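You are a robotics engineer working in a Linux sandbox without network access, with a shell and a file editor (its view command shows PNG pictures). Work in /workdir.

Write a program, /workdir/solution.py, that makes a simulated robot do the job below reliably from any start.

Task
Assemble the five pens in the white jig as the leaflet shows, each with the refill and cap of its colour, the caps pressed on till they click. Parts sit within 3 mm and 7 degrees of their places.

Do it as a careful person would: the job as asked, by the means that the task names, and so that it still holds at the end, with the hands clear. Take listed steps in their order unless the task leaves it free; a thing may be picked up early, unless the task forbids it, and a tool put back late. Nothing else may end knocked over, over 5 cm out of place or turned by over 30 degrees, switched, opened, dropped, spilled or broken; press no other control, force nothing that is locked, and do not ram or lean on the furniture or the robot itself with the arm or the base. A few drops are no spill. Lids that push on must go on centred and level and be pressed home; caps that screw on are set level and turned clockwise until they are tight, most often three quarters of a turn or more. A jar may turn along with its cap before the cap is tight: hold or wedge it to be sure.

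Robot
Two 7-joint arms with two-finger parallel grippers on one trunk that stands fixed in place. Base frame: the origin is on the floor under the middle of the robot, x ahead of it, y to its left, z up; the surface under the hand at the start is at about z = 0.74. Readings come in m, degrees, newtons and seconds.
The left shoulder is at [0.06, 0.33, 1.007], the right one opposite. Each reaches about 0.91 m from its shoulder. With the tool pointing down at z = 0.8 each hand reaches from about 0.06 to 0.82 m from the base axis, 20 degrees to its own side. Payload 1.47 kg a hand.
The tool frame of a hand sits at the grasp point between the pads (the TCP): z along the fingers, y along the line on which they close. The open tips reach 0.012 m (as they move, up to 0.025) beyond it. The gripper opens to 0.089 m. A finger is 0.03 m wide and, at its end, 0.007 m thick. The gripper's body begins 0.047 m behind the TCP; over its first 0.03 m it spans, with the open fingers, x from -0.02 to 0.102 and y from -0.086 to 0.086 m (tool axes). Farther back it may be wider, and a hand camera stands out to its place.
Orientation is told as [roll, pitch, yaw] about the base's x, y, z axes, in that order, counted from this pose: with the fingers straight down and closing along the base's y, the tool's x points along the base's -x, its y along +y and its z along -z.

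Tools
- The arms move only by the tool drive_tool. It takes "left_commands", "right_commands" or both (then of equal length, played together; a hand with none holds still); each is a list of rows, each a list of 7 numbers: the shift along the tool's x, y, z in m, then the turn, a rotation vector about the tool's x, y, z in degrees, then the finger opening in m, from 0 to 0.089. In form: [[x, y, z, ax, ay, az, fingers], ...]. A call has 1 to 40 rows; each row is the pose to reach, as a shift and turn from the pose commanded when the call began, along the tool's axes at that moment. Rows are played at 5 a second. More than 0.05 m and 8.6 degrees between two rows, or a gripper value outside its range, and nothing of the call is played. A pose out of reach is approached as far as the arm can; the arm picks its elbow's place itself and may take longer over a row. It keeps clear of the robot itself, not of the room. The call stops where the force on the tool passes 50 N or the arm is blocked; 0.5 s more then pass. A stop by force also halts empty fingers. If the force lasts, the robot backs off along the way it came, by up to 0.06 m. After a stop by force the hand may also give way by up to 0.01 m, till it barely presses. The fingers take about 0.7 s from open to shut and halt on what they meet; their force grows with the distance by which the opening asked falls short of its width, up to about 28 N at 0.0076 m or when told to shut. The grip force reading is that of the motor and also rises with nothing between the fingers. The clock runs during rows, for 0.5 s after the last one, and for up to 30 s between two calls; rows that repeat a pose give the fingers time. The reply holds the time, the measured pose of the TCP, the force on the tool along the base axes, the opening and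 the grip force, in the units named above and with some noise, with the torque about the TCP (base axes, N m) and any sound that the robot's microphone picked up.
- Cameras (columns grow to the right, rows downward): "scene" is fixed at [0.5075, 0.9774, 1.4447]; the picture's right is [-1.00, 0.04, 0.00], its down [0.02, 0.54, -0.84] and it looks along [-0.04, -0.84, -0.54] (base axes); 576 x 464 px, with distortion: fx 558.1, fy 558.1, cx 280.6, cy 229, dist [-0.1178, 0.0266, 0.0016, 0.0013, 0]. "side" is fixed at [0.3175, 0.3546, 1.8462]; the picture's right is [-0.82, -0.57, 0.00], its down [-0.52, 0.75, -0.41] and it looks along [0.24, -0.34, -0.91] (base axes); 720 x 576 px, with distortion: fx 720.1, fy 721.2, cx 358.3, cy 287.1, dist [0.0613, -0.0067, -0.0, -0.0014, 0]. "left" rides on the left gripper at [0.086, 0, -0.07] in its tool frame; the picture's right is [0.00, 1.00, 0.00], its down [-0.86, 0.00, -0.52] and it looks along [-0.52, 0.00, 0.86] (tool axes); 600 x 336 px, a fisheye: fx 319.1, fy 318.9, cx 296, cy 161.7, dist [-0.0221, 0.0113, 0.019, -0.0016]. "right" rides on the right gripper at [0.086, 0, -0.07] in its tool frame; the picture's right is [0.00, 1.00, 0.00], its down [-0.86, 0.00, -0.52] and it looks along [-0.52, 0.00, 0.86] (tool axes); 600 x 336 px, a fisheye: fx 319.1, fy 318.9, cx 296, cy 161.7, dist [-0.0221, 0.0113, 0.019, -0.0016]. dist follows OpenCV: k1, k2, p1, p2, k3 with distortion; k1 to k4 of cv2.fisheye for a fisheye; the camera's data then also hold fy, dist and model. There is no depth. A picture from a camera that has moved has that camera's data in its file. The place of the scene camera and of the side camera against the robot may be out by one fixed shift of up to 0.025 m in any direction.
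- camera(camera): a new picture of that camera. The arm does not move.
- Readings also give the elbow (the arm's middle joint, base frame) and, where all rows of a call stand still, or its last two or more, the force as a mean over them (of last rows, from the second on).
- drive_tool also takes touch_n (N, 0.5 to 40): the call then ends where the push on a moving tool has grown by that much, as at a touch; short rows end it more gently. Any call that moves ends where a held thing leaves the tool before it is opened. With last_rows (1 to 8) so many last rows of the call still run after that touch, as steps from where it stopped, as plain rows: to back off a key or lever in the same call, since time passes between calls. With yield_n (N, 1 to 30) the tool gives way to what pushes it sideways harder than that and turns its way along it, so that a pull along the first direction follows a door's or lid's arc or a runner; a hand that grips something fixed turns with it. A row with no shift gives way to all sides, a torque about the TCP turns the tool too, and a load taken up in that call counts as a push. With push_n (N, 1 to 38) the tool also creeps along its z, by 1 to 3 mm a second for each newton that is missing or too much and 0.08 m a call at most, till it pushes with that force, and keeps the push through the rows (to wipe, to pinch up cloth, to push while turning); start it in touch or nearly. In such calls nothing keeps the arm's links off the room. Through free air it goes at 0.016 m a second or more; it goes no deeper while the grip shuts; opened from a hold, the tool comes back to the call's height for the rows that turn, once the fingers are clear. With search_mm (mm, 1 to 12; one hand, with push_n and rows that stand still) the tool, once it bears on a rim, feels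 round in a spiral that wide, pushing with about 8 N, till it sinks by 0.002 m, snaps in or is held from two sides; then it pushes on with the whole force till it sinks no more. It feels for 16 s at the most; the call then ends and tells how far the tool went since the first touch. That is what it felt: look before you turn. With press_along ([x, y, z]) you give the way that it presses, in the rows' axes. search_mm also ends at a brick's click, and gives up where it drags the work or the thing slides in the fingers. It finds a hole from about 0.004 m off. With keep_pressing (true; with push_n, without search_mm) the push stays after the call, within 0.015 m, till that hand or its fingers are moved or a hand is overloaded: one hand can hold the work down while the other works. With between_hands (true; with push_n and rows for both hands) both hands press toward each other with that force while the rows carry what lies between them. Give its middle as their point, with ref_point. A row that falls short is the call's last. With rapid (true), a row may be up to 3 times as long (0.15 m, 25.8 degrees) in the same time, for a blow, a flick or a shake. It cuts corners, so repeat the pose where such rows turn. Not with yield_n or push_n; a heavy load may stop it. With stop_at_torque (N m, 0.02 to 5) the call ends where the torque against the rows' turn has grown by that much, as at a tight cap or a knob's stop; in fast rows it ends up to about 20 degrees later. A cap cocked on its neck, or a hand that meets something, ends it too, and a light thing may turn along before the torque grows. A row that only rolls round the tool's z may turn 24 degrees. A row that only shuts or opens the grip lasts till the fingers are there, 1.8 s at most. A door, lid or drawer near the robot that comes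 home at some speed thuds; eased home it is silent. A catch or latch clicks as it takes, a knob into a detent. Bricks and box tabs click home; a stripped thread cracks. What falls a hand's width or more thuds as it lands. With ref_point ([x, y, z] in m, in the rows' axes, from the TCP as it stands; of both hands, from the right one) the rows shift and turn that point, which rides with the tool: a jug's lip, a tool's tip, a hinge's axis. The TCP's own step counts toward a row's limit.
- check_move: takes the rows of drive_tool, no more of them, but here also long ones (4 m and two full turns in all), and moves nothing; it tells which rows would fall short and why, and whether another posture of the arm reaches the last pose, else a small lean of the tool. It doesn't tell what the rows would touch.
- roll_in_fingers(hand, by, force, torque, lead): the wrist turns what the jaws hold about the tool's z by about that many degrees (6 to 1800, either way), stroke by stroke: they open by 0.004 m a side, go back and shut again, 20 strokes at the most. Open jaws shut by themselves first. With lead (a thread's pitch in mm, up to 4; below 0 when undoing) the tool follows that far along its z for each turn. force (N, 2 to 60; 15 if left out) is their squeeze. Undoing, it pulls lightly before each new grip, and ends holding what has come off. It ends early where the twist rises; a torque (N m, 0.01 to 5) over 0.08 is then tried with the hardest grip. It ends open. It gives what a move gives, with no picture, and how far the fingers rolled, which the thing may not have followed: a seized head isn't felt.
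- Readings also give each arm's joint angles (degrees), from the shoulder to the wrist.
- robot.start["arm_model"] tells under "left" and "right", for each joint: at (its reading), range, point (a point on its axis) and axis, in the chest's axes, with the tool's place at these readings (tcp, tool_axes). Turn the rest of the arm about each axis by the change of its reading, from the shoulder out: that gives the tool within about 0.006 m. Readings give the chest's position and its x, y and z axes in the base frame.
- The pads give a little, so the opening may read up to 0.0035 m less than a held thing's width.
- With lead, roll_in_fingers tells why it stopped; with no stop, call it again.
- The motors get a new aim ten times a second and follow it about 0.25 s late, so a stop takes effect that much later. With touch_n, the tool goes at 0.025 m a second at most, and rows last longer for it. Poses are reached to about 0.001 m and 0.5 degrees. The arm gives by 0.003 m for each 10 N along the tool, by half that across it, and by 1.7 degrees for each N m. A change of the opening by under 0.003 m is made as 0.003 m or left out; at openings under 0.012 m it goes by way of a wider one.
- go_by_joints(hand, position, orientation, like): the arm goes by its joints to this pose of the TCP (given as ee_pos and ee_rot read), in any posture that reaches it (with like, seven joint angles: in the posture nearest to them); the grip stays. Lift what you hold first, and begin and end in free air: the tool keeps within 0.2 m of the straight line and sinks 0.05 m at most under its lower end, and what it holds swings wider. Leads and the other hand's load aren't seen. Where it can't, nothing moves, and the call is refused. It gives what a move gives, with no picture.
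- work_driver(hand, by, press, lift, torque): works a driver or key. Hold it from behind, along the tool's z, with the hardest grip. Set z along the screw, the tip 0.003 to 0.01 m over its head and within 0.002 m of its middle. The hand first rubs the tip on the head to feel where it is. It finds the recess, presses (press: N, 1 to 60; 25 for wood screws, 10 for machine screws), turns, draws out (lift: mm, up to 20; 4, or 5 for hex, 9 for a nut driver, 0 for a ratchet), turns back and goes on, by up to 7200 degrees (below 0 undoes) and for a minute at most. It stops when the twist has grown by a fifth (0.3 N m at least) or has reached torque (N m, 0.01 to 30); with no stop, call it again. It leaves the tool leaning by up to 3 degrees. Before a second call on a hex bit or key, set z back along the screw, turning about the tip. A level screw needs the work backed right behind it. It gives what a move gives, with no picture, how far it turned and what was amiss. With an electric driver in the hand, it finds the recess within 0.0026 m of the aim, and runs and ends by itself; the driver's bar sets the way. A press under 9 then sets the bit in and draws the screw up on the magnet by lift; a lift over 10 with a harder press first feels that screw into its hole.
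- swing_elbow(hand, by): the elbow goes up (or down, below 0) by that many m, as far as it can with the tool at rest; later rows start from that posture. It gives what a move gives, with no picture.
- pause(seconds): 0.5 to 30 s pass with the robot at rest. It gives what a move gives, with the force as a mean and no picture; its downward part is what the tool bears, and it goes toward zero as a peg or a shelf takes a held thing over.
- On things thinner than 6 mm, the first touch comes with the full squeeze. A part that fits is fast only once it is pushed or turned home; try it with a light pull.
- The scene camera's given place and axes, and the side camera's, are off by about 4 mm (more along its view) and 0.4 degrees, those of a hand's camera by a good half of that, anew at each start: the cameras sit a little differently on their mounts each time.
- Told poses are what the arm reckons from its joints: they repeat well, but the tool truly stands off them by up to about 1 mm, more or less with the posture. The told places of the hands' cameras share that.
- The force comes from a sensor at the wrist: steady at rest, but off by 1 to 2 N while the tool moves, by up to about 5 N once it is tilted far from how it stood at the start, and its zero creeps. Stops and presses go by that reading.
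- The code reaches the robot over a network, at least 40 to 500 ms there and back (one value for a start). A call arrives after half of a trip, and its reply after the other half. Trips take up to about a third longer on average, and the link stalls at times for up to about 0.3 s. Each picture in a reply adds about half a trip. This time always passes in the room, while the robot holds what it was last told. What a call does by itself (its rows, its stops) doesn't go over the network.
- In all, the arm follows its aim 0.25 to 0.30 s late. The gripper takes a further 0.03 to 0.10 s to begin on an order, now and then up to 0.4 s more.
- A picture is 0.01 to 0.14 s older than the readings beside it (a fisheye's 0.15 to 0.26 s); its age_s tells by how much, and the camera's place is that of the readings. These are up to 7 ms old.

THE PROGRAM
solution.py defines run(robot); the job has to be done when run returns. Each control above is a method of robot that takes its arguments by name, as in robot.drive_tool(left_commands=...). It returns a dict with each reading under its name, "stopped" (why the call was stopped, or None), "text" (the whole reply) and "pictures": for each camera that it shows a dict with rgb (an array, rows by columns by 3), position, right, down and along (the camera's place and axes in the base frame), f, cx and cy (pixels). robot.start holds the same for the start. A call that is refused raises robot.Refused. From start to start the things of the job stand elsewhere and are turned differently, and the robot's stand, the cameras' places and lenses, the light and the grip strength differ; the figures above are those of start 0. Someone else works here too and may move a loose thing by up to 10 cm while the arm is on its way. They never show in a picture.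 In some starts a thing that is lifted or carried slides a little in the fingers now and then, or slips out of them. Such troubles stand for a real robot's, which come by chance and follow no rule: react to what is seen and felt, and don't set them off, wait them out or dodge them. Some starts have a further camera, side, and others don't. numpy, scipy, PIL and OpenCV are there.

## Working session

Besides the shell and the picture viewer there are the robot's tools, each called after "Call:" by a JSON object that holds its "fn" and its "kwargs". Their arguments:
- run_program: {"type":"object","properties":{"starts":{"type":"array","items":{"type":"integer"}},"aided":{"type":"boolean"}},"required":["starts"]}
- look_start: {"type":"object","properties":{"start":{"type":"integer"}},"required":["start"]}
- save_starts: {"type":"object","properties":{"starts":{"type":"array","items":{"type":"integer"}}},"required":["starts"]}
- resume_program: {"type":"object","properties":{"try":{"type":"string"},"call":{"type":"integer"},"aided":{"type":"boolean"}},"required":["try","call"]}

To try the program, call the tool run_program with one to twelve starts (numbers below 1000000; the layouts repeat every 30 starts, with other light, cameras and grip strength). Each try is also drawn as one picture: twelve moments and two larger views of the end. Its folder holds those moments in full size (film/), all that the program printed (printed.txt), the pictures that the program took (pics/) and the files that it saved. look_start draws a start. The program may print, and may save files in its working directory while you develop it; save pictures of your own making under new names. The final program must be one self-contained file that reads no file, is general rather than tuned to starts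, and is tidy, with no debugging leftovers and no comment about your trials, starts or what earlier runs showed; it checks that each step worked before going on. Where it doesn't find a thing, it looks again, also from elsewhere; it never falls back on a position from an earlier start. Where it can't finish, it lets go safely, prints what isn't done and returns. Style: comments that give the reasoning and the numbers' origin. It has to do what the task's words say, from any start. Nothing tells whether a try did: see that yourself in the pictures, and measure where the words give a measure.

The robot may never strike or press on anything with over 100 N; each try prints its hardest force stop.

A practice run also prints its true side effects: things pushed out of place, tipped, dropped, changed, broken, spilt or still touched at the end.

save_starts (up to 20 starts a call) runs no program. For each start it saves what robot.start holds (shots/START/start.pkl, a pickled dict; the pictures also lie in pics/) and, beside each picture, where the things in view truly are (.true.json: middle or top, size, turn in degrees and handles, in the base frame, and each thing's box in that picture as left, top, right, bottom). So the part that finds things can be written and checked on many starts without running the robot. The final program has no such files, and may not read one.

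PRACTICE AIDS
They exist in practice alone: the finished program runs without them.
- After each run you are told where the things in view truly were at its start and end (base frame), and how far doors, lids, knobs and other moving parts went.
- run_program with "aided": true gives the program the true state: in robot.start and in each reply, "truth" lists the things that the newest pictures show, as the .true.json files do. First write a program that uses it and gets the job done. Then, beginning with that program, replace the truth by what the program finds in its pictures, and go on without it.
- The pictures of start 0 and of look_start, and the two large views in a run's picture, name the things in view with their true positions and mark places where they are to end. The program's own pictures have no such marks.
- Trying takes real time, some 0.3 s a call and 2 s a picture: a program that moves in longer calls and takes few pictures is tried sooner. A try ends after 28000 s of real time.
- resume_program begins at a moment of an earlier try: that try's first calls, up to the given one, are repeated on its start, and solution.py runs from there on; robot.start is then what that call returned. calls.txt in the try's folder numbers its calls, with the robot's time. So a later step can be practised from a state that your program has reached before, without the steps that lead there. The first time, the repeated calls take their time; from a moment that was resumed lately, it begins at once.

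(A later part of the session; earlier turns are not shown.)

View /workdir/tmp/a.png

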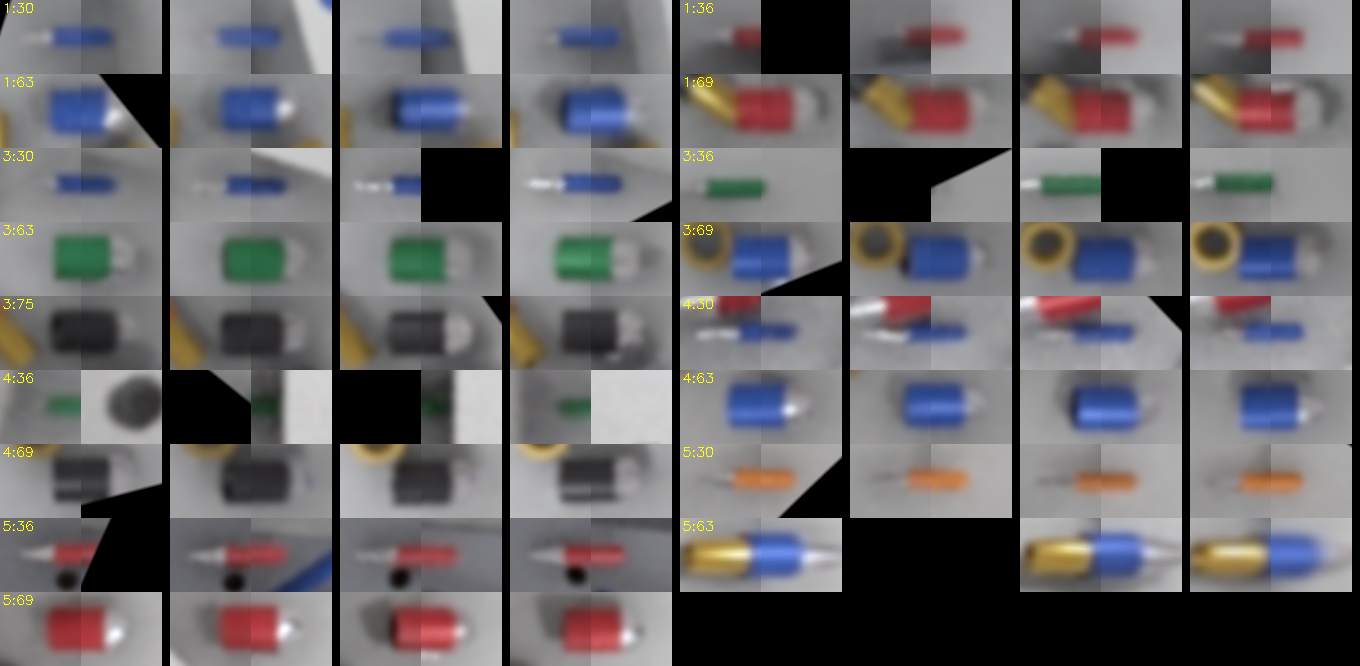

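```bash
cd /workdir && wc -l src/*.py && cat src/a_head.py src/b_vision.py
```

```text
  166 src/a_head.py
  229 src/b_vision.py
  275 src/c_things.py
  124 src/d_stray.py
  209 src/e_hand.py
  192 src/f_cell.py
  153 src/g_plan.py
  257 src/h_work.py
   57 src/z_dev.py
 1662 total
"""Assemble five pens in the white jig: barrels, refills, centre rings, caps.

Everything is found with the two hand cameras. Each camera is first calibrated
on the jig; after that the known shapes of the kit are fitted to the edges in
its pictures. A part is taken from its rack, looked at in the fingers, lowered
into its place by touch and looked at again. One that slips out of the fingers
is searched for and picked up where it lies. Lengths are in m and angles in
degrees, in the base frame unless said otherwise.
"""
import copy
import itertools
from collections import namedtuple

import cv2
import numpy as np
from scipy.optimize import least_squares, linear_sum_assignment
from scipy.spatial.transform import Rotation

MM = 0.001
AHEAD, LEFT, UP = np.eye(3)

# ---------------------------------------------------------------- the kit
# Sizes are those of the kit, measured by triangulation and by touch.
TABLE = 0.740
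PENS = 5
PITCH = 40 * MM                     # between neighbours, in the jig and in both racks
JIG_TOP = TABLE + 50 * MM
NECK_TOP = TABLE + 92 * MM          # of a barrel in the jig
REFILL_TOP = TABLE + 122 * MM       # of a refill in its barrel
HOLE_RADIUS, DOT_RADIUS = 7.5 * MM, 6 * MM
DOT_OFFSET = 23.5 * MM              # from each hole to its colour dot
RACK_SIZE = (210 * MM, 100 * MM)

# A part is a stack of cylinders. Places on it count from its foot, which is its lower end in the pen.
Section = namedtuple("Section", "low high radius paint")
Kind = namedtuple("Kind", [
    "name", "length", "width", "sections",
    "stored", "side",               # in the rack: the height of the foot, the row's place across the rack
    "seated",                       # the height of the foot in the finished pen
    "entry",                        # the height of what it has to pass first on its way down
    "freed", "caught",              # the foot is lowered to the first height; from the second on it is safely in
    "tips",                         # where the fingertips end when it is taken standing
    "station",                      # where they touch the table when it is taken lying
])


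def sections(*rows):
    return tuple(Section(low * MM, high * MM, radius * MM, paint) for low, high, radius, paint in rows)


# The barrel drops its last few mm by itself, which leaves it free of side load.
BARREL = Kind("barrel", 86 * MM, 14 * MM,
              sections((18, 70, 6.8, "own"), (70, 85.7, 5.1, "brass"), (0, 18, 3, "chrome")),
              stored=TABLE + 6 * MM, side=26 * MM, seated=TABLE + 6 * MM, entry=JIG_TOP,
              freed=TABLE + 12 * MM, caught=TABLE + 30 * MM, tips=48 * MM, station=64 * MM)
# The barrel's bore narrows 28 mm below the neck. A refill that is pushed there
# may wedge, while a free one slides by; so it is let go above that step.
REFILL = Kind("refill", 98 * MM, 5.5 * MM, sections((11, 96.5, 2.7, "own"), (0, 11, 1.2, "chrome")),
              stored=TABLE + 6 * MM, side=-26 * MM, seated=TABLE + 24 * MM, entry=NECK_TOP,
              freed=NECK_TOP - 22 * MM, caught=NECK_TOP - 12 * MM, tips=72 * MM, station=55 * MM)
RING = Kind("ring", 8 * MM, 17 * MM, sections((0.5, 8, 8.2, "brass")),
            stored=TABLE + 24 * MM, side=26 * MM, seated=TABLE + 76 * MM, entry=REFILL_TOP,
            freed=TABLE + 74 * MM, caught=TABLE + 82 * MM, tips=-6.5 * MM, station=4 * MM)
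CAP = Kind("cap", 61 * MM, 14 * MM, sections((0, 54, 6.8, "own"), (54, 61, 5.5, "chrome")),
           stored=TABLE + 14 * MM, side=-26 * MM, seated=TABLE + 84 * MM, entry=REFILL_TOP,
           freed=TABLE + 82 * MM, caught=TABLE + 89 * MM, tips=22 * MM, station=24 * MM)
KINDS = (BARREL, REFILL, RING, CAP)     # in the leaflet's order

# A tint is the direction in RGB along which a surface stands out from grey surroundings.
DARK = -np.ones(3) / 3
BRASS = np.array([0.606, 0.170, -0.776])


class Trouble(Exception):
    """A step did not work out."""


# ---------------------------------------------------------------- geometry
def unit(vector):
    return vector / np.linalg.norm(vector, axis=-1, keepdims=True)


def level(point, height):
    return np.array([point[0], point[1], height])


def heading(vector):
    return np.degrees(np.arctan2(vector[1], vector[0]))


def wrap(angle):
    return (angle + 180) % 360 - 180


def turn(yaw):
    """The rotation about the vertical by this angle."""
    cos, sin = np.cos(np.radians(yaw)), np.sin(np.radians(yaw))
    return np.array([[cos, -sin, 0.0], [sin, cos, 0.0], [0.0, 0.0, 1.0]])


def across(axis):
    """Two directions at right angles to an axis, or to each of several."""
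    first = unit(np.cross(axis, [0.01, 0.003, 1]))
    return first, np.cross(axis, first)


def tool_axes(roll, pitch, yaw):
    """The tool's axes, as columns, for an orientation as the robot tells it."""
    return Rotation.from_euler("xyz", [roll, pitch, yaw], degrees=True).as_matrix() @ np.diag([-1.0, 1, -1])


class Pose(namedtuple("Pose", "position pitch yaw")):
    """A pose of the tool in which the fingers close on a level line. The yaw counts whole turns too."""

    @property
    def axes(self):
        return tool_axes(0, self.pitch, self.yaw)

    def at(self, position):
        return self._replace(position=position)

    def at_height(self, height):
        return self.at(level(self.position, height))


def crossing(start, change, low, high):
    """From which share to which share of its way a ray lies between two bounds."""
    return np.sort([(low - start) / (change + 1e-12), (high - start) / (change + 1e-12)], axis=0)


SHORT_OF = 0.995                    # sight lines end just short of a point, so that its own surface spares it


class Cylinder(namedtuple("Cylinder", "foot axis low high radius")):
    def distance(self, points):
        along = (points - self.foot) @ self.axis
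        aside = np.linalg.norm(points - self.foot - along[:, None] * self.axis, axis=1)
        return np.max([aside - self.radius, self.low - along, along - self.high], axis=0)

    def hides(self, eye, points):
        ray = points - eye
        start, rise = (eye - self.foot) @ self.axis, ray @ self.axis
        first, last = np.clip(crossing(start, rise, self.low, self.high), 0, SHORT_OF)
        origin, flat = eye - self.foot - start * self.axis, ray - rise[:, None] * self.axis
        nearest = np.clip(-(flat @ origin) / ((flat ** 2).sum(axis=1) + 1e-12), first, last)
        return (first < last) & (np.linalg.norm(origin + nearest[:, None] * flat, axis=1) < self.radius + 0.5 * MM)


class Block(namedtuple("Block", "middle yaw size")):
    """An upright box, given by the middle of its top."""

    def distance(self, points):
        local = (points - self.middle) @ turn(self.yaw)
        return np.maximum((np.abs(local[:, :2]) - np.array(self.size) / 2).max(axis=1), local[:, 2])

    def hides(self, eye, points):
        half = np.array(self.size) / 2
        first, last = crossing((eye - self.middle) @ turn(self.yaw), (points - eye) @ turn(self.yaw),
                               np.append(-half, -1), np.append(half, 0))
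        return np.maximum(first.max(axis=1), 0) < np.minimum(last.min(axis=1), SHORT_OF)


def solids_of(things):
    return {key: solid for thing in things for key, solid in thing.solids().items()}


# ---------------------------------------------------------------- pictures and edges
FINGERTIP = 24.8 * MM               # beyond the TCP, at the small openings used here
PAD = 15 * MM                       # half the width of a finger
WIDE = 0.089                        # the full opening
SEEN = 0.45                         # a thing is there if this share of its outline is found

# A finger as boxes in the tool frame, in mm: half width in x, y from the pad's face, z.
FINGER_BOXES = ((15.5, (0, 8), (-15, 25.5)), (11, (0, 15), (-20, 17.5)),
                (17, (1, 22), (-50, -13)), (15, (10, 55), (-70, -28)))

# An outline is a line of points on the edge of a convex thing whose middle is `inside`.
Outline = namedtuple("Outline", "view points inside tint solid")


def ramp(value, none, full):
    return np.clip((value - none) / (full - none), 0, 1)


def chroma(colour):
    """A colour without its brightness; near 0 for black and grey."""
    grey = colour.mean(axis=-1, keepdims=True)
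    return (colour - grey) / (grey + 25)


class View:
    """A picture of a hand's fisheye camera, with the hand's pose at that time."""

    def __init__(self, picture, hand):
        self.raw = cv2.GaussianBlur(picture["rgb"].astype(np.float32), (0, 0), 0.8)
        self.gain = hand.gain
        self.position, self.axes, self.opening = hand.position, hand.axes, hand.opening
        self.focal = np.array([picture["f"], picture.get("fy", picture["f"])])
        self.centre = np.array([picture["cx"], picture["cy"]])
        self.dist = np.asarray(picture["dist"], float)
        left, _, right = np.linalg.svd([picture["right"], picture["down"], picture["along"]])
        self.told = picture["position"] + hand.offset, left @ right
        self.place(hand.mount)
        self.free = self.finger_mask()

    def place(self, mount):
        """Correct the told camera pose by a shift and a rotation vector in its own axes."""
        eye, frame = self.told
        self.eye = eye + mount[:3] @ frame
        self.frame = Rotation.from_rotvec(mount[3:], degrees=True).as_matrix().T @ frame

    def mounted(self, mount):
        other = copy.copy(self)
        other.place(mount)
        return other

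    def project(self, points):
        local = (points - self.eye) @ self.frame.T
        radius = np.hypot(local[..., 0], local[..., 1]) + 1e-12
        angle = np.arctan2(radius, local[..., 2])
        square, k = np.minimum(angle, 1.3) ** 2, self.dist
        angle = angle * (1 + square * (k[0] + square * (k[1] + square * (k[2] + square * k[3]))))
        return local[..., :2] * (angle / radius)[..., None] * self.focal + self.centre

    def finger_mask(self):
        """1 where the picture shows neither the fingers nor its own border."""
        mask = np.zeros(self.raw.shape[:2], np.uint8)
        mask[2:-2, 2:-2] = 1
        for side, (half, across, along) in itertools.product((-1, 1), FINGER_BOXES):
            corners = np.array(list(itertools.product((-half, half), across, along))) * MM
            corners[:, 1] = side * (corners[:, 1] + self.opening / 2)
            corners[:, 2] -= 12 * MM * (self.opening / WIDE) ** 3      # open fingers draw back
            pixels = self.project(self.position + corners @ self.axes.T)
            cv2.fillConvexPoly(mask, cv2.convexHull(np.round(pixels).astype(np.int32)), 0)
        return mask

    @staticmethod
    def lookup(image, pixels, method=cv2.INTER_LINEAR):
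        count = pixels.size // 2    # OpenCV wants them as a picture of moderate width
        grid = np.zeros((count // 256 + 1, 256, 2), np.float32)
        grid.reshape(-1, 2)[:count] = pixels.reshape(-1, 2)
        values = cv2.remap(image, grid, None, method).reshape(-1, *image.shape[2:])
        return values[:count].reshape(pixels.shape[:-1] + image.shape[2:])

    def colours(self, pixels):
        return self.lookup(self.raw, pixels) * self.gain

    def shows(self, pixels):
        return self.lookup(self.free, pixels, cv2.INTER_NEAREST) > 0

    def sees(self, points, things):
        """Which points lie in the picture with none of the things in front."""
        seen = self.shows(self.project(points))
        for solid in solids_of(things).values():
            seen[seen] = ~solid.hides(self.eye, points[seen])
        return seen

    def likeness(self, tint):
        """For each pixel, from 0 to 1, how much it looks like a matt surface of this tint."""
        colours = self.raw * self.gain
        grey, colour = colours.mean(axis=2), chroma(colours)
        strength = np.linalg.norm(colour, axis=2) + 1e-6
        if tint is DARK:            # black is under half as bright as whatever it lies on
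            ground = cv2.morphologyEx(grey, cv2.MORPH_CLOSE, np.ones((35, 35)))
            return ramp(grey / (ground + 1), 0.6, 0.45) * ramp(strength, 0.3, 0.2) * self.free
        # The nearest hues, brass and orange, lie 18 degrees apart.
        hue = np.degrees(np.arccos(np.clip(colour @ tint / strength, -1, 1)))
        return ramp(strength, 0.12, 0.24) * ramp(hue, 15, 9) * self.free

    def plan(self, height, middle, half, step):
        """The picture as a map of a level plane: its points, colours and where they are seen."""
        ticks = np.arange(-half, half, step)
        x, y = np.meshgrid(middle[0] + ticks, middle[1] + ticks, indexing="ij")
        points = np.stack([x, y, np.full_like(x, height)], -1)
        pixels = self.project(points)
        return points, self.colours(pixels), self.shows(pixels)


class Edges:
    """The points of some outlines that no thing hides, with their outward normals in the pictures."""

    def __init__(self, outlines, things=()):
        self.views = list({id(line.view): line.view for line in outlines}.values())
        counts = [len(line.points) for line in outlines]
        groups = np.repeat([self.views.index(line.view) for line in outlines], counts)
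        points = np.vstack([line.points for line in outlines])
        normals, self.keep = [], []
        for line in outlines:
            pixels = line.view.project(line.points)
            along = np.gradient(pixels, axis=0)
            normal = along[:, ::-1] * [1, -1] / (np.linalg.norm(along, axis=1)[:, None] + 1e-9)
            normal *= np.sign(np.mean(np.sum(normal * (pixels - line.view.project(line.inside)), axis=1)))
            normals.append(normal)
            self.keep.extend(line.view.shows(pixels + 2.5 * normal) & line.view.shows(pixels - 2.5 * normal))
        self.keep = np.array(self.keep)
        for key, solid in solids_of(things).items():
            foreign = np.repeat([line.solid != key for line in outlines], counts)
            for index, view in enumerate(self.views):
                rows = foreign & self.keep & (groups == index)
                self.keep[rows] = ~solid.hides(view.eye, points[rows])
        self.groups, self.normals = groups[self.keep], np.vstack(normals)[self.keep]
        self.tints = np.repeat([line.tint for line in outlines], counts, axis=0)[self.keep]
        self.pixels = self.locate(outlines)

    def locate(self, outlines):
        return np.vstack([line.view.project(line.points) for line in outlines])[self.keep]

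    def fall(self, pixels):
        """How much each point's tint falls off across the outline, at places (points, tries, 2)."""
        result = np.zeros(pixels.shape[:2])
        for index, view in enumerate(self.views):
            rows = self.groups == index
            if rows.any():
                inner, outer = (pixels[rows] + side * 1.25 * self.normals[rows, None] for side in (-1, 1))
                change = np.einsum("ntc,nc->nt", view.colours(inner) - view.colours(outer), self.tints[rows])
                result[rows] = change * (view.shows(inner) & view.shows(outer))
        return result

    def measure(self, reach):
        """The way to the strongest edge along each normal, in pixels, and its weight."""
        steps = np.arange(-reach - 1, reach + 1.01, 0.25)
        fall = self.fall(self.pixels[:, None] + steps[:, None] * self.normals[:, None])
        best = fall.argmax(axis=1)
        strength = fall.max(axis=1)
        peak = np.maximum(fall - 0.7 * strength[:, None], 1e-9) * (np.abs(steps - steps[best, None]) <= 2)
        offset = peak @ steps / peak.sum(axis=1)
        # Grain makes falls of up to about 4 grey levels; 15 is a clear edge.
        return offset, ramp(strength, 4, 15) * (np.abs(steps[best]) <= reach)

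    def support(self):
        """The share of the points that have an edge within 1.2 pixels."""
        if len(self.pixels) < 8:
            return 0.0
        offset, weight = self.measure(2.0)
        return float(np.mean(np.minimum(2 * weight, 1) * (np.abs(offset) < 1.2)))


def fit(trace, spread, search=True):
    """Find the values, about 0 +- spread, at which a model lies on the pictures' edges.

    A random search that narrows down on the sum of the edges' strengths finds
    the right edges; robust least squares on their distances then refines it.
    trace(values) gives the model's outlines and the things that may hide them.
    Returns the values and the share of the outlines that was found.
    """
    spread = np.asarray(spread, float)
    random = np.random.default_rng(0)

    def linearise(at):
        edges = Edges(*trace(at * spread))
        slopes = [(edges.locate(trace((at + 0.01 * step) * spread)[0]) - edges.pixels) / 0.01
                  for step in np.eye(len(at))]
        return edges, np.stack(slopes, axis=-1)

    at = np.zeros(len(spread))
    for width in (1.0, 0.4, 0.15) if search else ():
        edges, slopes = linearise(at)
        if len(edges.pixels) < 8:
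            return at * spread, 0.0
        tries = np.vstack([0 * at, width * random.normal(size=(1500, len(at)))])
        fall = edges.fall(edges.pixels[:, None] + np.einsum("npk,tk->ntp", slopes, tries))
        score = np.tanh(fall / 15).mean(axis=0) - 0.01 * ((at + tries) ** 2).sum(axis=1)
        at = at + tries[score.argmax()]
    for reach in (3.0, 2.0, 2.0):
        edges, slopes = linearise(at)
        if len(edges.pixels) < 8:
            return at * spread, 0.0
        offset, weight = edges.measure(reach)
        across = np.einsum("np,npk->nk", edges.normals, slopes)
        step = np.zeros(len(at))
        for _ in range(6):
            trust = weight / (1 + ((offset - across @ step) / (0.3 * reach)) ** 2)
            step = np.linalg.solve((across.T * trust) @ across + np.eye(len(at)), (across.T * trust) @ offset - at)
        at = at + step
    return at * spread, Edges(*trace(at * spread)).support()


def sweep(points, response, inside, outside, yaws, count):
    """The best few (x, y, yaw) for a pattern of spots on a map: high response inside, low outside."""
    step = points[1, 0, 0] - points[0, 0, 0]
    half = int(np.linalg.norm(np.vstack([inside, outside]), axis=1).max() / step) + 1
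    scores = []
    for yaw in yaws:
        kernel = np.zeros((2 * half + 1, 2 * half + 1), np.float32)
        for spots, weight in ((inside, 1 / len(inside)), (outside, -1 / len(outside))):
            cells = np.round(spots @ turn(yaw)[:2, :2].T / step).astype(int) + half
            np.add.at(kernel, tuple(cells.T), weight)
        scores.append(cv2.filter2D(response.astype(np.float32), -1, kernel, borderType=cv2.BORDER_CONSTANT))
    best, turns = np.max(scores, axis=0), np.argmax(scores, axis=0)
    for _ in range(count):
        cell = np.unravel_index(best.argmax(), best.shape)
        yield points[cell][0], points[cell][1], yaws[turns[cell]]
        best[np.linalg.norm(points - points[cell], axis=-1) < 0.03] = -np.inf
```

```bash
cd /workdir && cat src/c_things.py src/d_stray.py
```

```text
# ---------------------------------------------------------------- the things
STORED, HELD, LOST, LOOSE, SET = "stored", "held", "lost", "loose", "set"


class Part:
    """A barrel, refill, ring or cap, on an axis that points from its foot to its top."""

    def __init__(self, kind, rack, slot):
        self.kind, self.rack, self.slot = kind, rack, slot
        self.state = STORED
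        self.foot, self.axis = np.zeros(3), UP
        self.tint = BRASS if kind is RING else None     # the others' colours have to be read
        self.pen = slot             # the jig's hole that it belongs to; the rings are all alike
        self.misses = 0

    def __str__(self):
        return f"the {self.kind.name} of pen {self.pen + 1}"

    def at(self, length):
        return self.foot + np.multiply.outer(length, self.axis)

    @property
    def top(self):
        return self.at(self.kind.length)

    @property
    def middle(self):
        return self.at(self.kind.length / 2)

    @property
    def upright(self):
        return self.axis[2] > np.cos(np.radians(12))

    def placed(self, foot, axis=UP):
        """A copy at another place."""
        other = copy.copy(self)
        other.foot, other.axis = foot, axis
        return other

    def solids(self):
        return {(self.kind.name, self.slot, index): Cylinder(self.foot, self.axis, *section[:3])
                for index, section in enumerate(self.kind.sections)}

    def facing(self, view):
        """Across the axis: the direction to the camera, the one aside of it, and the distance."""
        sight = view.eye - self.foot
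        sight = sight - (sight @ self.axis) * self.axis
        return unit(sight), np.cross(self.axis, unit(sight)), np.linalg.norm(sight)

    def outlines(self, view):
        """The two sides and the end arcs of each matt section; chrome only mirrors its surroundings."""
        near, side, distance = self.facing(view)
        eye = (view.eye - self.foot) @ self.axis
        arc = np.linspace(-0.9, 0.9, 14)
        lines = []
        for index, (low, high, radius, paint) in enumerate(self.kind.sections):
            tint = {"own": self.tint, "brass": BRASS, "chrome": None}[paint]
            if tint is None:
                continue

            def rim(lengths, angles):
                return self.at(lengths) + radius * (np.outer(np.cos(angles), near) + np.outer(np.sin(angles), side))

            # In the shade between the fingers the colour fades, and only a dark shape is left.
            shade = tint + 0.25 * DARK
            edge = np.arccos(min(radius / distance, 0.95))
            lengths = np.linspace(low + MM, high - MM, max(int((high - low) / (2 * MM)), 6))
            pieces = [(rim(lengths, sign * edge), shade) for sign in (-1, 1)]
            for end, beyond in ((low, eye < low), (high, eye > high)):
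                joined = [other for other in self.kind.sections if other.paint != paint and end in other[:2]]
                if self.kind is REFILL and not joined:      # it ends in a ball
                    out = unit(np.cross(self.top - view.eye, side))
                    out *= np.sign(out @ self.axis)
                    ball = np.outer(np.cos(arc * 1.5), out) + np.outer(np.sin(arc * 1.5), side)
                    pieces.append((self.at(end) + radius * ball, shade))
                elif joined and paint == "brass" and self.tint is not None:     # against the barrel's colour
                    pieces.append((rim(end, arc * edge), unit(BRASS - self.tint)))
                elif beyond and not joined:                 # the end face shows, so its far side is the edge
                    pieces.append((rim(end, np.pi + arc * (np.pi - edge)), shade))
                else:
                    pieces.append((rim(end, arc * edge), shade))
            key = (self.kind.name, self.slot, index)
            lines += [Outline(view, points, self.at((low + high) / 2), way, key) for points, way in pieces]
        return lines

    def locate(self, views, modes, things, least=SEEN):
        """Fit the part to some pictures and return the share of its outline that shows.

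        modes are the ways in which it may be off: pairs of likely shifts of its foot and its top.
        It keeps its place if less than the least share shows.
        """
        modes = np.array(modes)

        def bent(values):
            foot_shift, top_shift = np.tensordot(values, modes, 1)
            return self.placed(self.foot + foot_shift, unit(self.top + top_shift - self.foot - foot_shift))

        def trace(values):
            other = bent(values)
            return [line for view in views for line in other.outlines(view)], [*things, other]

        values, support = fit(trace, np.ones(len(modes)))
        if support > least:
            found = bent(values)
            self.foot, self.axis = found.foot, found.axis
        return support

    def swaying(self, foot, top, along=0.0):
        """The modes of a part whose ends may be off to the side, and that may be off along its axis."""
        modes = [pair for way in across(self.axis) for pair in ((foot * way, 0 * way), (0 * way, top * way))]
        return modes + [(along * self.axis, along * self.axis)] * (along > 0)

    def sliding(self, spread):
        """The modes of a part that may be off on a level surface: shifted, and turned if it lies."""
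        swing = spread * across(self.axis)[0]
        return shifting(spread) + [(-swing, swing)] * (not self.upright)

    def face(self, view, things):
        """The visible pixels along the coloured side that faces the camera."""
        low, high, radius, _ = self.kind.sections[0]
        points = self.at(np.linspace(low + 3 * MM, high - 3 * MM, 40)) + radius * self.facing(view)[0]
        return view.project(points[view.sees(points, [thing for thing in things if thing is not self])])


def shifting(spread):
    """The modes of a part that may be so much aside as a whole."""
    return [(spread * way, spread * way) for way in (AHEAD, LEFT)]


def dark_spot(view, middle, radius):
    angles = np.linspace(0, 2 * np.pi, 24, endpoint=False)
    circle = np.stack([np.cos(angles), np.sin(angles), 0 * angles], axis=1)
    return Outline(view, middle + radius * circle, middle, DARK, None)


class Jig:
    """The white block: five holes in a row along its own y, each with a colour dot in front."""

    def __init__(self, x, y, yaw):
        self.middle, self.yaw = np.array([x, y, JIG_TOP]), yaw

    def at(self, x, y, height=JIG_TOP):
        return level(self.middle + turn(self.yaw) @ [x, y, 0], height)

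    def hole(self, pen):
        return self.at(0, (2 - pen) * PITCH)

    def dot(self, pen):
        return self.at(-DOT_OFFSET, (2 - pen) * PITCH)

    def spots(self):
        return np.array([place(pen) for place in (self.hole, self.dot) for pen in range(PENS)])

    def moved(self, x, y, yaw):
        return Jig(self.middle[0] + x, self.middle[1] + y, self.yaw + yaw)

    def solids(self):
        return {"jig": Block(self.at(-12 * MM, 0), self.yaw, (70 * MM, 205 * MM)),
                "tabs": Block(self.at(-12 * MM, 0, TABLE + 5 * MM), self.yaw, (24 * MM, 254 * MM))}

    def outlines(self, view, filled=()):
        return ([dark_spot(view, self.dot(pen), DOT_RADIUS) for pen in range(PENS)]
                + [dark_spot(view, self.hole(pen), HOLE_RADIUS) for pen in range(PENS) if pen not in filled])

    @staticmethod
    def find(view):
        """Look for the pattern of ten dark spots anywhere on the table."""
        points, colours, seen = view.plan(JIG_TOP, (0.6, 0.0), 0.4, 2 * MM)
        grey = cv2.GaussianBlur(colours.min(axis=2), (0, 0), 1.0)
        ground = cv2.morphologyEx(grey, cv2.MORPH_CLOSE, cv2.getStructuringElement(cv2.MORPH_ELLIPSE, (11, 11)))
        spotted = np.minimum(1 - grey / (ground + 1), 0.3) * seen
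        spots = Jig(0, 0, 0).spots()[:, :2]
        for guess in sweep(points, spotted, spots, spots + [0, PITCH / 2], np.arange(-30, 31, 3), 3):
            jig = Jig(*guess)
            values, support = fit(lambda values: (jig.moved(*values).outlines(view), ()), [2 * MM, 2 * MM, 2])
            jig = jig.moved(*values)
            # With a spot out of sight, the pattern could sit one hole off.
            ends = [Edges(jig.outlines(view)[pen::PENS]).support() for pen in (0, PENS - 1)]
            if min(support, *ends) > SEEN and view.shows(view.project(jig.spots())).all():
                return jig
        return None


class Rack:
    """A dark block with two rows of five parts, in holes or on pegs. Its own x runs along the rows."""

    def __init__(self, kinds, top):
        self.kinds, self.name = kinds, f"the rack of the {kinds[0].name}s"
        self.middle, self.yaw, self.found = np.array([0.0, 0.0, top]), 0.0, False
        self.parts = [Part(kind, self, slot) for kind in kinds for slot in range(PENS)]

    @property
    def stored(self):
        return [part for part in self.parts if part.state == STORED]

    @property
    def pose(self):
        return np.array([*self.middle[:2], self.yaw])

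    def home(self, part):
        """Where the foot of this part stands in the rack."""
        return level(self.middle + turn(self.yaw) @ [(part.slot - 2) * PITCH, part.kind.side, 0], part.kind.stored)

    def put(self, x, y, yaw):
        self.middle, self.yaw, self.found = np.array([x, y, self.middle[2]]), yaw, True
        for part in self.stored:
            part.foot, part.axis = self.home(part), UP
        return self

    def placed(self, x, y, yaw):
        """A copy at another place."""
        other = copy.copy(self)
        other.parts = [copy.copy(part) for part in self.parts]
        return other.put(x, y, yaw)

    def solids(self):
        pegs = {(self.name, part.kind.name, part.slot): Cylinder(level(self.home(part), self.middle[2]), UP,
                                                                 0, 18 * MM, 4.5 * MM)
                for part in self.parts if part.kind in (RING, CAP)}
        return {self.name: Block(self.middle, self.yaw, RACK_SIZE), **pegs}

    def outlines(self, view):
        """The block's silhouette: its lower edge on the sides that face the camera, else its upper edge."""
        lines = []
        for quarter in range(4):
            out, along, _ = turn(self.yaw + 90 * quarter).T
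            depth, width = RACK_SIZE[quarter % 2], RACK_SIZE[1 - quarter % 2]
            points = self.middle + out * depth / 2 + np.outer(np.linspace(-0.45, 0.45, 30), along * width)
            if (view.eye - self.middle) @ out > depth / 2:
                points[:, 2] = TABLE
            lines.append(Outline(view, points, self.middle, DARK, self.name))
        for part in self.parts:
            if part.state == STORED:
                lines += part.outlines(view)
            elif part.state == SET and part.kind in (BARREL, REFILL):       # these leave a hole
                lines.append(dark_spot(view, level(self.home(part), self.middle[2]), part.kind.width / 2 + 0.6 * MM))
        return lines

    def match(self, views, guess, spread, things):
        """The pose near a guess that fits the pictures best, and the share of the outlines found."""
        def trace(values):
            other = self.placed(*(guess + values))
            return [line for view in views for line in other.outlines(view)], [*things, other, *other.stored]

        values, support = fit(trace, spread)
        return guess + values, support

    def follow(self, views, things):
        """Check that the rack still stands where it was, and refine its place."""
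        pose, support = self.match(views, self.pose, [2 * MM, 2 * MM, 1], things)
        if support > SEEN:
            self.put(*pose)
        return support > SEEN

    def find(self, view, things):
        """Look for a dark rectangle of the rack's size with its parts on it, anywhere in the picture."""
        points, colours, seen = view.plan((self.middle[2] + TABLE) / 2, view.position, 0.45, 4 * MM)
        grey = colours.mean(axis=2)
        table = np.percentile(grey[seen], 70)
        dark = np.clip((0.7 - grey / table) / 0.15, -1, 1) * seen       # the racks are half as bright
        grid = np.mgrid[-0.14:0.141:0.008, -0.084:0.085:0.008].reshape(2, -1).T
        beyond = (np.abs(grid) - np.array(RACK_SIZE) / 2).max(axis=1)
        matches = []
        for guess in sweep(points, dark, grid[beyond < 0], grid[beyond > 4 * MM], np.arange(-75, 76, 5), 3):
            pose, _ = self.match([view], np.array(guess), [8 * MM, 8 * MM, 4], things)
            pose, support = self.match([view], pose, [2 * MM, 2 * MM, 1], things)
            homes = np.array([self.placed(*pose).home(part) for part in self.parts])
            if view.shows(view.project(homes)).mean() > 0.5:
                matches.append((support, *pose))
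        if not matches or max(matches)[0] < SEEN:
            return False
        self.put(*max(matches)[1:])
        return True


# ---------------------------------------------------------------- a part that has fallen
DEBUG=False
VOXEL = 2.5 * MM                    # under half the refill's width
ROLL = 0.17                         # a search covers this much to each side


def colour_cloud(views, likes, things, around):
    """A grid of cells over the table, high where the views agree that the sought colour is there."""
    corner = level(around - ROLL, TABLE + VOXEL / 2)
    shape = (int(2 * ROLL / VOXEL),) * 2 + (int(0.17 / VOXEL),)
    cells = corner + VOXEL * np.indices(shape, np.float32).reshape(3, -1).T
    votes = np.array([view.lookup(like, view.project(cells)) for view, like in zip(views, likes)])
    index = np.flatnonzero((votes > 0.5).sum(axis=0) >= 2)
    for solid in solids_of(things).values():
        index = index[solid.distance(cells[index]) > MM]
    seen = np.array([view.sees(cells[index], things) for view in views])
    pro, contra = (votes[:, index] * seen).sum(axis=0), ((1 - votes[:, index]) * seen).sum(axis=0)
    cloud = np.zeros(len(cells))
    # One view alone tells no depth, and a free view of bare table outweighs two in favour.
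    cloud[index] = ramp(pro - 2 * contra, 1, 3)
    return corner, cloud.reshape(shape)


def cloud_guesses(part, corner, cloud, count):
    """The best few copies of the part that lie with their coloured section in the cloud."""
    low, high, radius, _ = part.kind.sections[0]
    along = np.linspace(low - high, high - low, 40) / 2
    angles = 2.4 * np.arange(40)    # a spiral under the surface; the ring is hollow
    ring = radius - 1.5 * MM if part.kind is RING else radius / 2
    random = np.random.default_rng(0)

    def best(middles, axes):
        first, second = across(axes)
        points = middles[:, None] + np.stack([along, ring * np.cos(angles), ring * np.sin(angles)], axis=1) @ \
            np.stack([axes, first, second], axis=1)
        cells = np.round((points - corner) / VOXEL).astype(int)
        inside = ((cells >= 0) & (cells < cloud.shape)).all(axis=-1)
        score = (cloud[tuple(np.moveaxis(cells * inside[..., None], -1, 0))] * inside).sum(axis=1)
        # Views from above leave the cloud too tall; the part is at its bottom.
        row = (score * (1 - 4 * (middles[:, 2] - TABLE))).argmax()
        return middles[row], axes[row]

    for _ in range(count):
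        cells = np.argwhere(cloud > 0)
        if len(cells) < 8:
            return
        starts = corner + VOXEL * random.choice(cells, 30000)
        middle, axis = best(starts + random.normal(size=starts.shape) * 2 * MM, unit(random.normal(size=starts.shape)))
        for width in (1.0, 0.4, 0.2):
            shifts, swings = width * random.normal(size=(2, 3000, 3))
            middle, axis = best(middle + 4 * MM * shifts, unit(axis + 0.15 * swings))
        guess = part.placed(middle - (low + high) / 2 * axis, axis)
        yield guess
        used = Cylinder(guess.foot, axis, low, high, radius).distance(corner + VOXEL * cells) < 2 * VOXEL
        cloud[tuple(cells[used].T)] = 0


def glitter(part, views, things):
    """How much the place of the part's chrome end stands out from the ground just beyond it."""
    low, high, radius, _ = part.kind.sections[-1]
    outward = 1 if low > 0 else -1
    contrasts = []
    for view in views:
        _, side, _ = part.facing(view)
        lengths, offsets = np.meshgrid(np.linspace(low, high, 8)[2:][::outward] - (outward < 0) * (high - low) / 3.5,
                                       np.linspace(-0.7, 0.7, 5) * radius)
        points = part.at(lengths.ravel()) + np.outer(offsets.ravel(), side)
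        seen = view.sees(points, things)
        if seen.mean() > 0.7:
            grey = view.colours(view.project(points[seen])).min(axis=1)
            contrasts.append(np.ptp(grey) / (grey.mean() + 25))
    return np.mean(contrasts) if contrasts else 0.0


def reversed_part(part):
    """The part end for end, with its coloured section in the same place."""
    low, high = part.kind.sections[0][:2]
    return part.placed(part.at(low + high), -part.axis)


def rested(part, things):
    """The part standing or lying level, whichever is nearer, on the block or table beneath it."""
    kind, middle = part.kind, part.middle
    ground = max([TABLE] + [solid.middle[2] for solid in solids_of(things).values() if isinstance(solid, Block)
                            and solid.middle[2] < middle[2] and solid.distance(level(middle, TABLE)[None]) < 0])
    if kind is RING or part.axis[2] > 0.7:
        return part.placed(level(middle, ground))
    axis = unit(level(part.axis, 0))
    return part.placed(level(middle, ground + kind.width / 2) - kind.length / 2 * axis, axis)


def find_stray(part, views, things, around, likely):
    """The part as it lies or stands in these views, or None. likely are copies at places that may hide most of it."""
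    likes = [view.likeness(part.tint).astype(np.float32) for view in views]

    def fitted(guess, modes):
        """Fit a guess coarsely, then finely. Its merit is the shares of its outline and of its colour that show."""
        guess.locate(views, modes, things, least=0)
        support = guess.locate(views, 0.4 * np.array(modes), things, least=0)
        faces = [view.lookup(like, guess.face(view, things)) for view, like in zip(views, likes)]
        well_seen = sum(len(face) >= 8 for face in faces) >= 2
        return support * np.concatenate(faces).mean() if well_seen else 0.0, guess

    def best_way(guess):
        """The views lie close together and tell height least well; so resting level is the first thought."""
        flat = rested(guess, things)
        merit, flat = fitted(flat, flat.sliding(2.5 * MM) + [(5 * MM * flat.axis,) * 2] * (not flat.upright))
        free = fitted(guess, guess.swaying(3 * MM, 3 * MM, 5 * MM))
        return (merit, flat) if merit > free[0] - 0.08 else free

    found = [fitted(guess, guess.swaying(MM, 2 * MM, MM)) for guess in likely]
    for guess in cloud_guesses(part, *colour_cloud(views, likes, things, around), 4):
        if part.kind is RING:       # its ends are alike
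            found.append(best_way(guess if guess.axis[2] > 0 else reversed_part(guess)))
        else:
            ways = [best_way(way) for way in (reversed_part(guess), guess)]
            found.append(max(ways, key=lambda way: way[0] + glitter(way[1], views, things) * (part.kind is not BARREL)))
        if found[-1][0] > 0.75:
            break
    if DEBUG: print([(round(m,2),g.middle.round(3),g.axis.round(2)) for m,g in found])
    best, stray = max(found, key=lambda way: way[0], default=(0, None))
    return stray if best > SEEN else None
```

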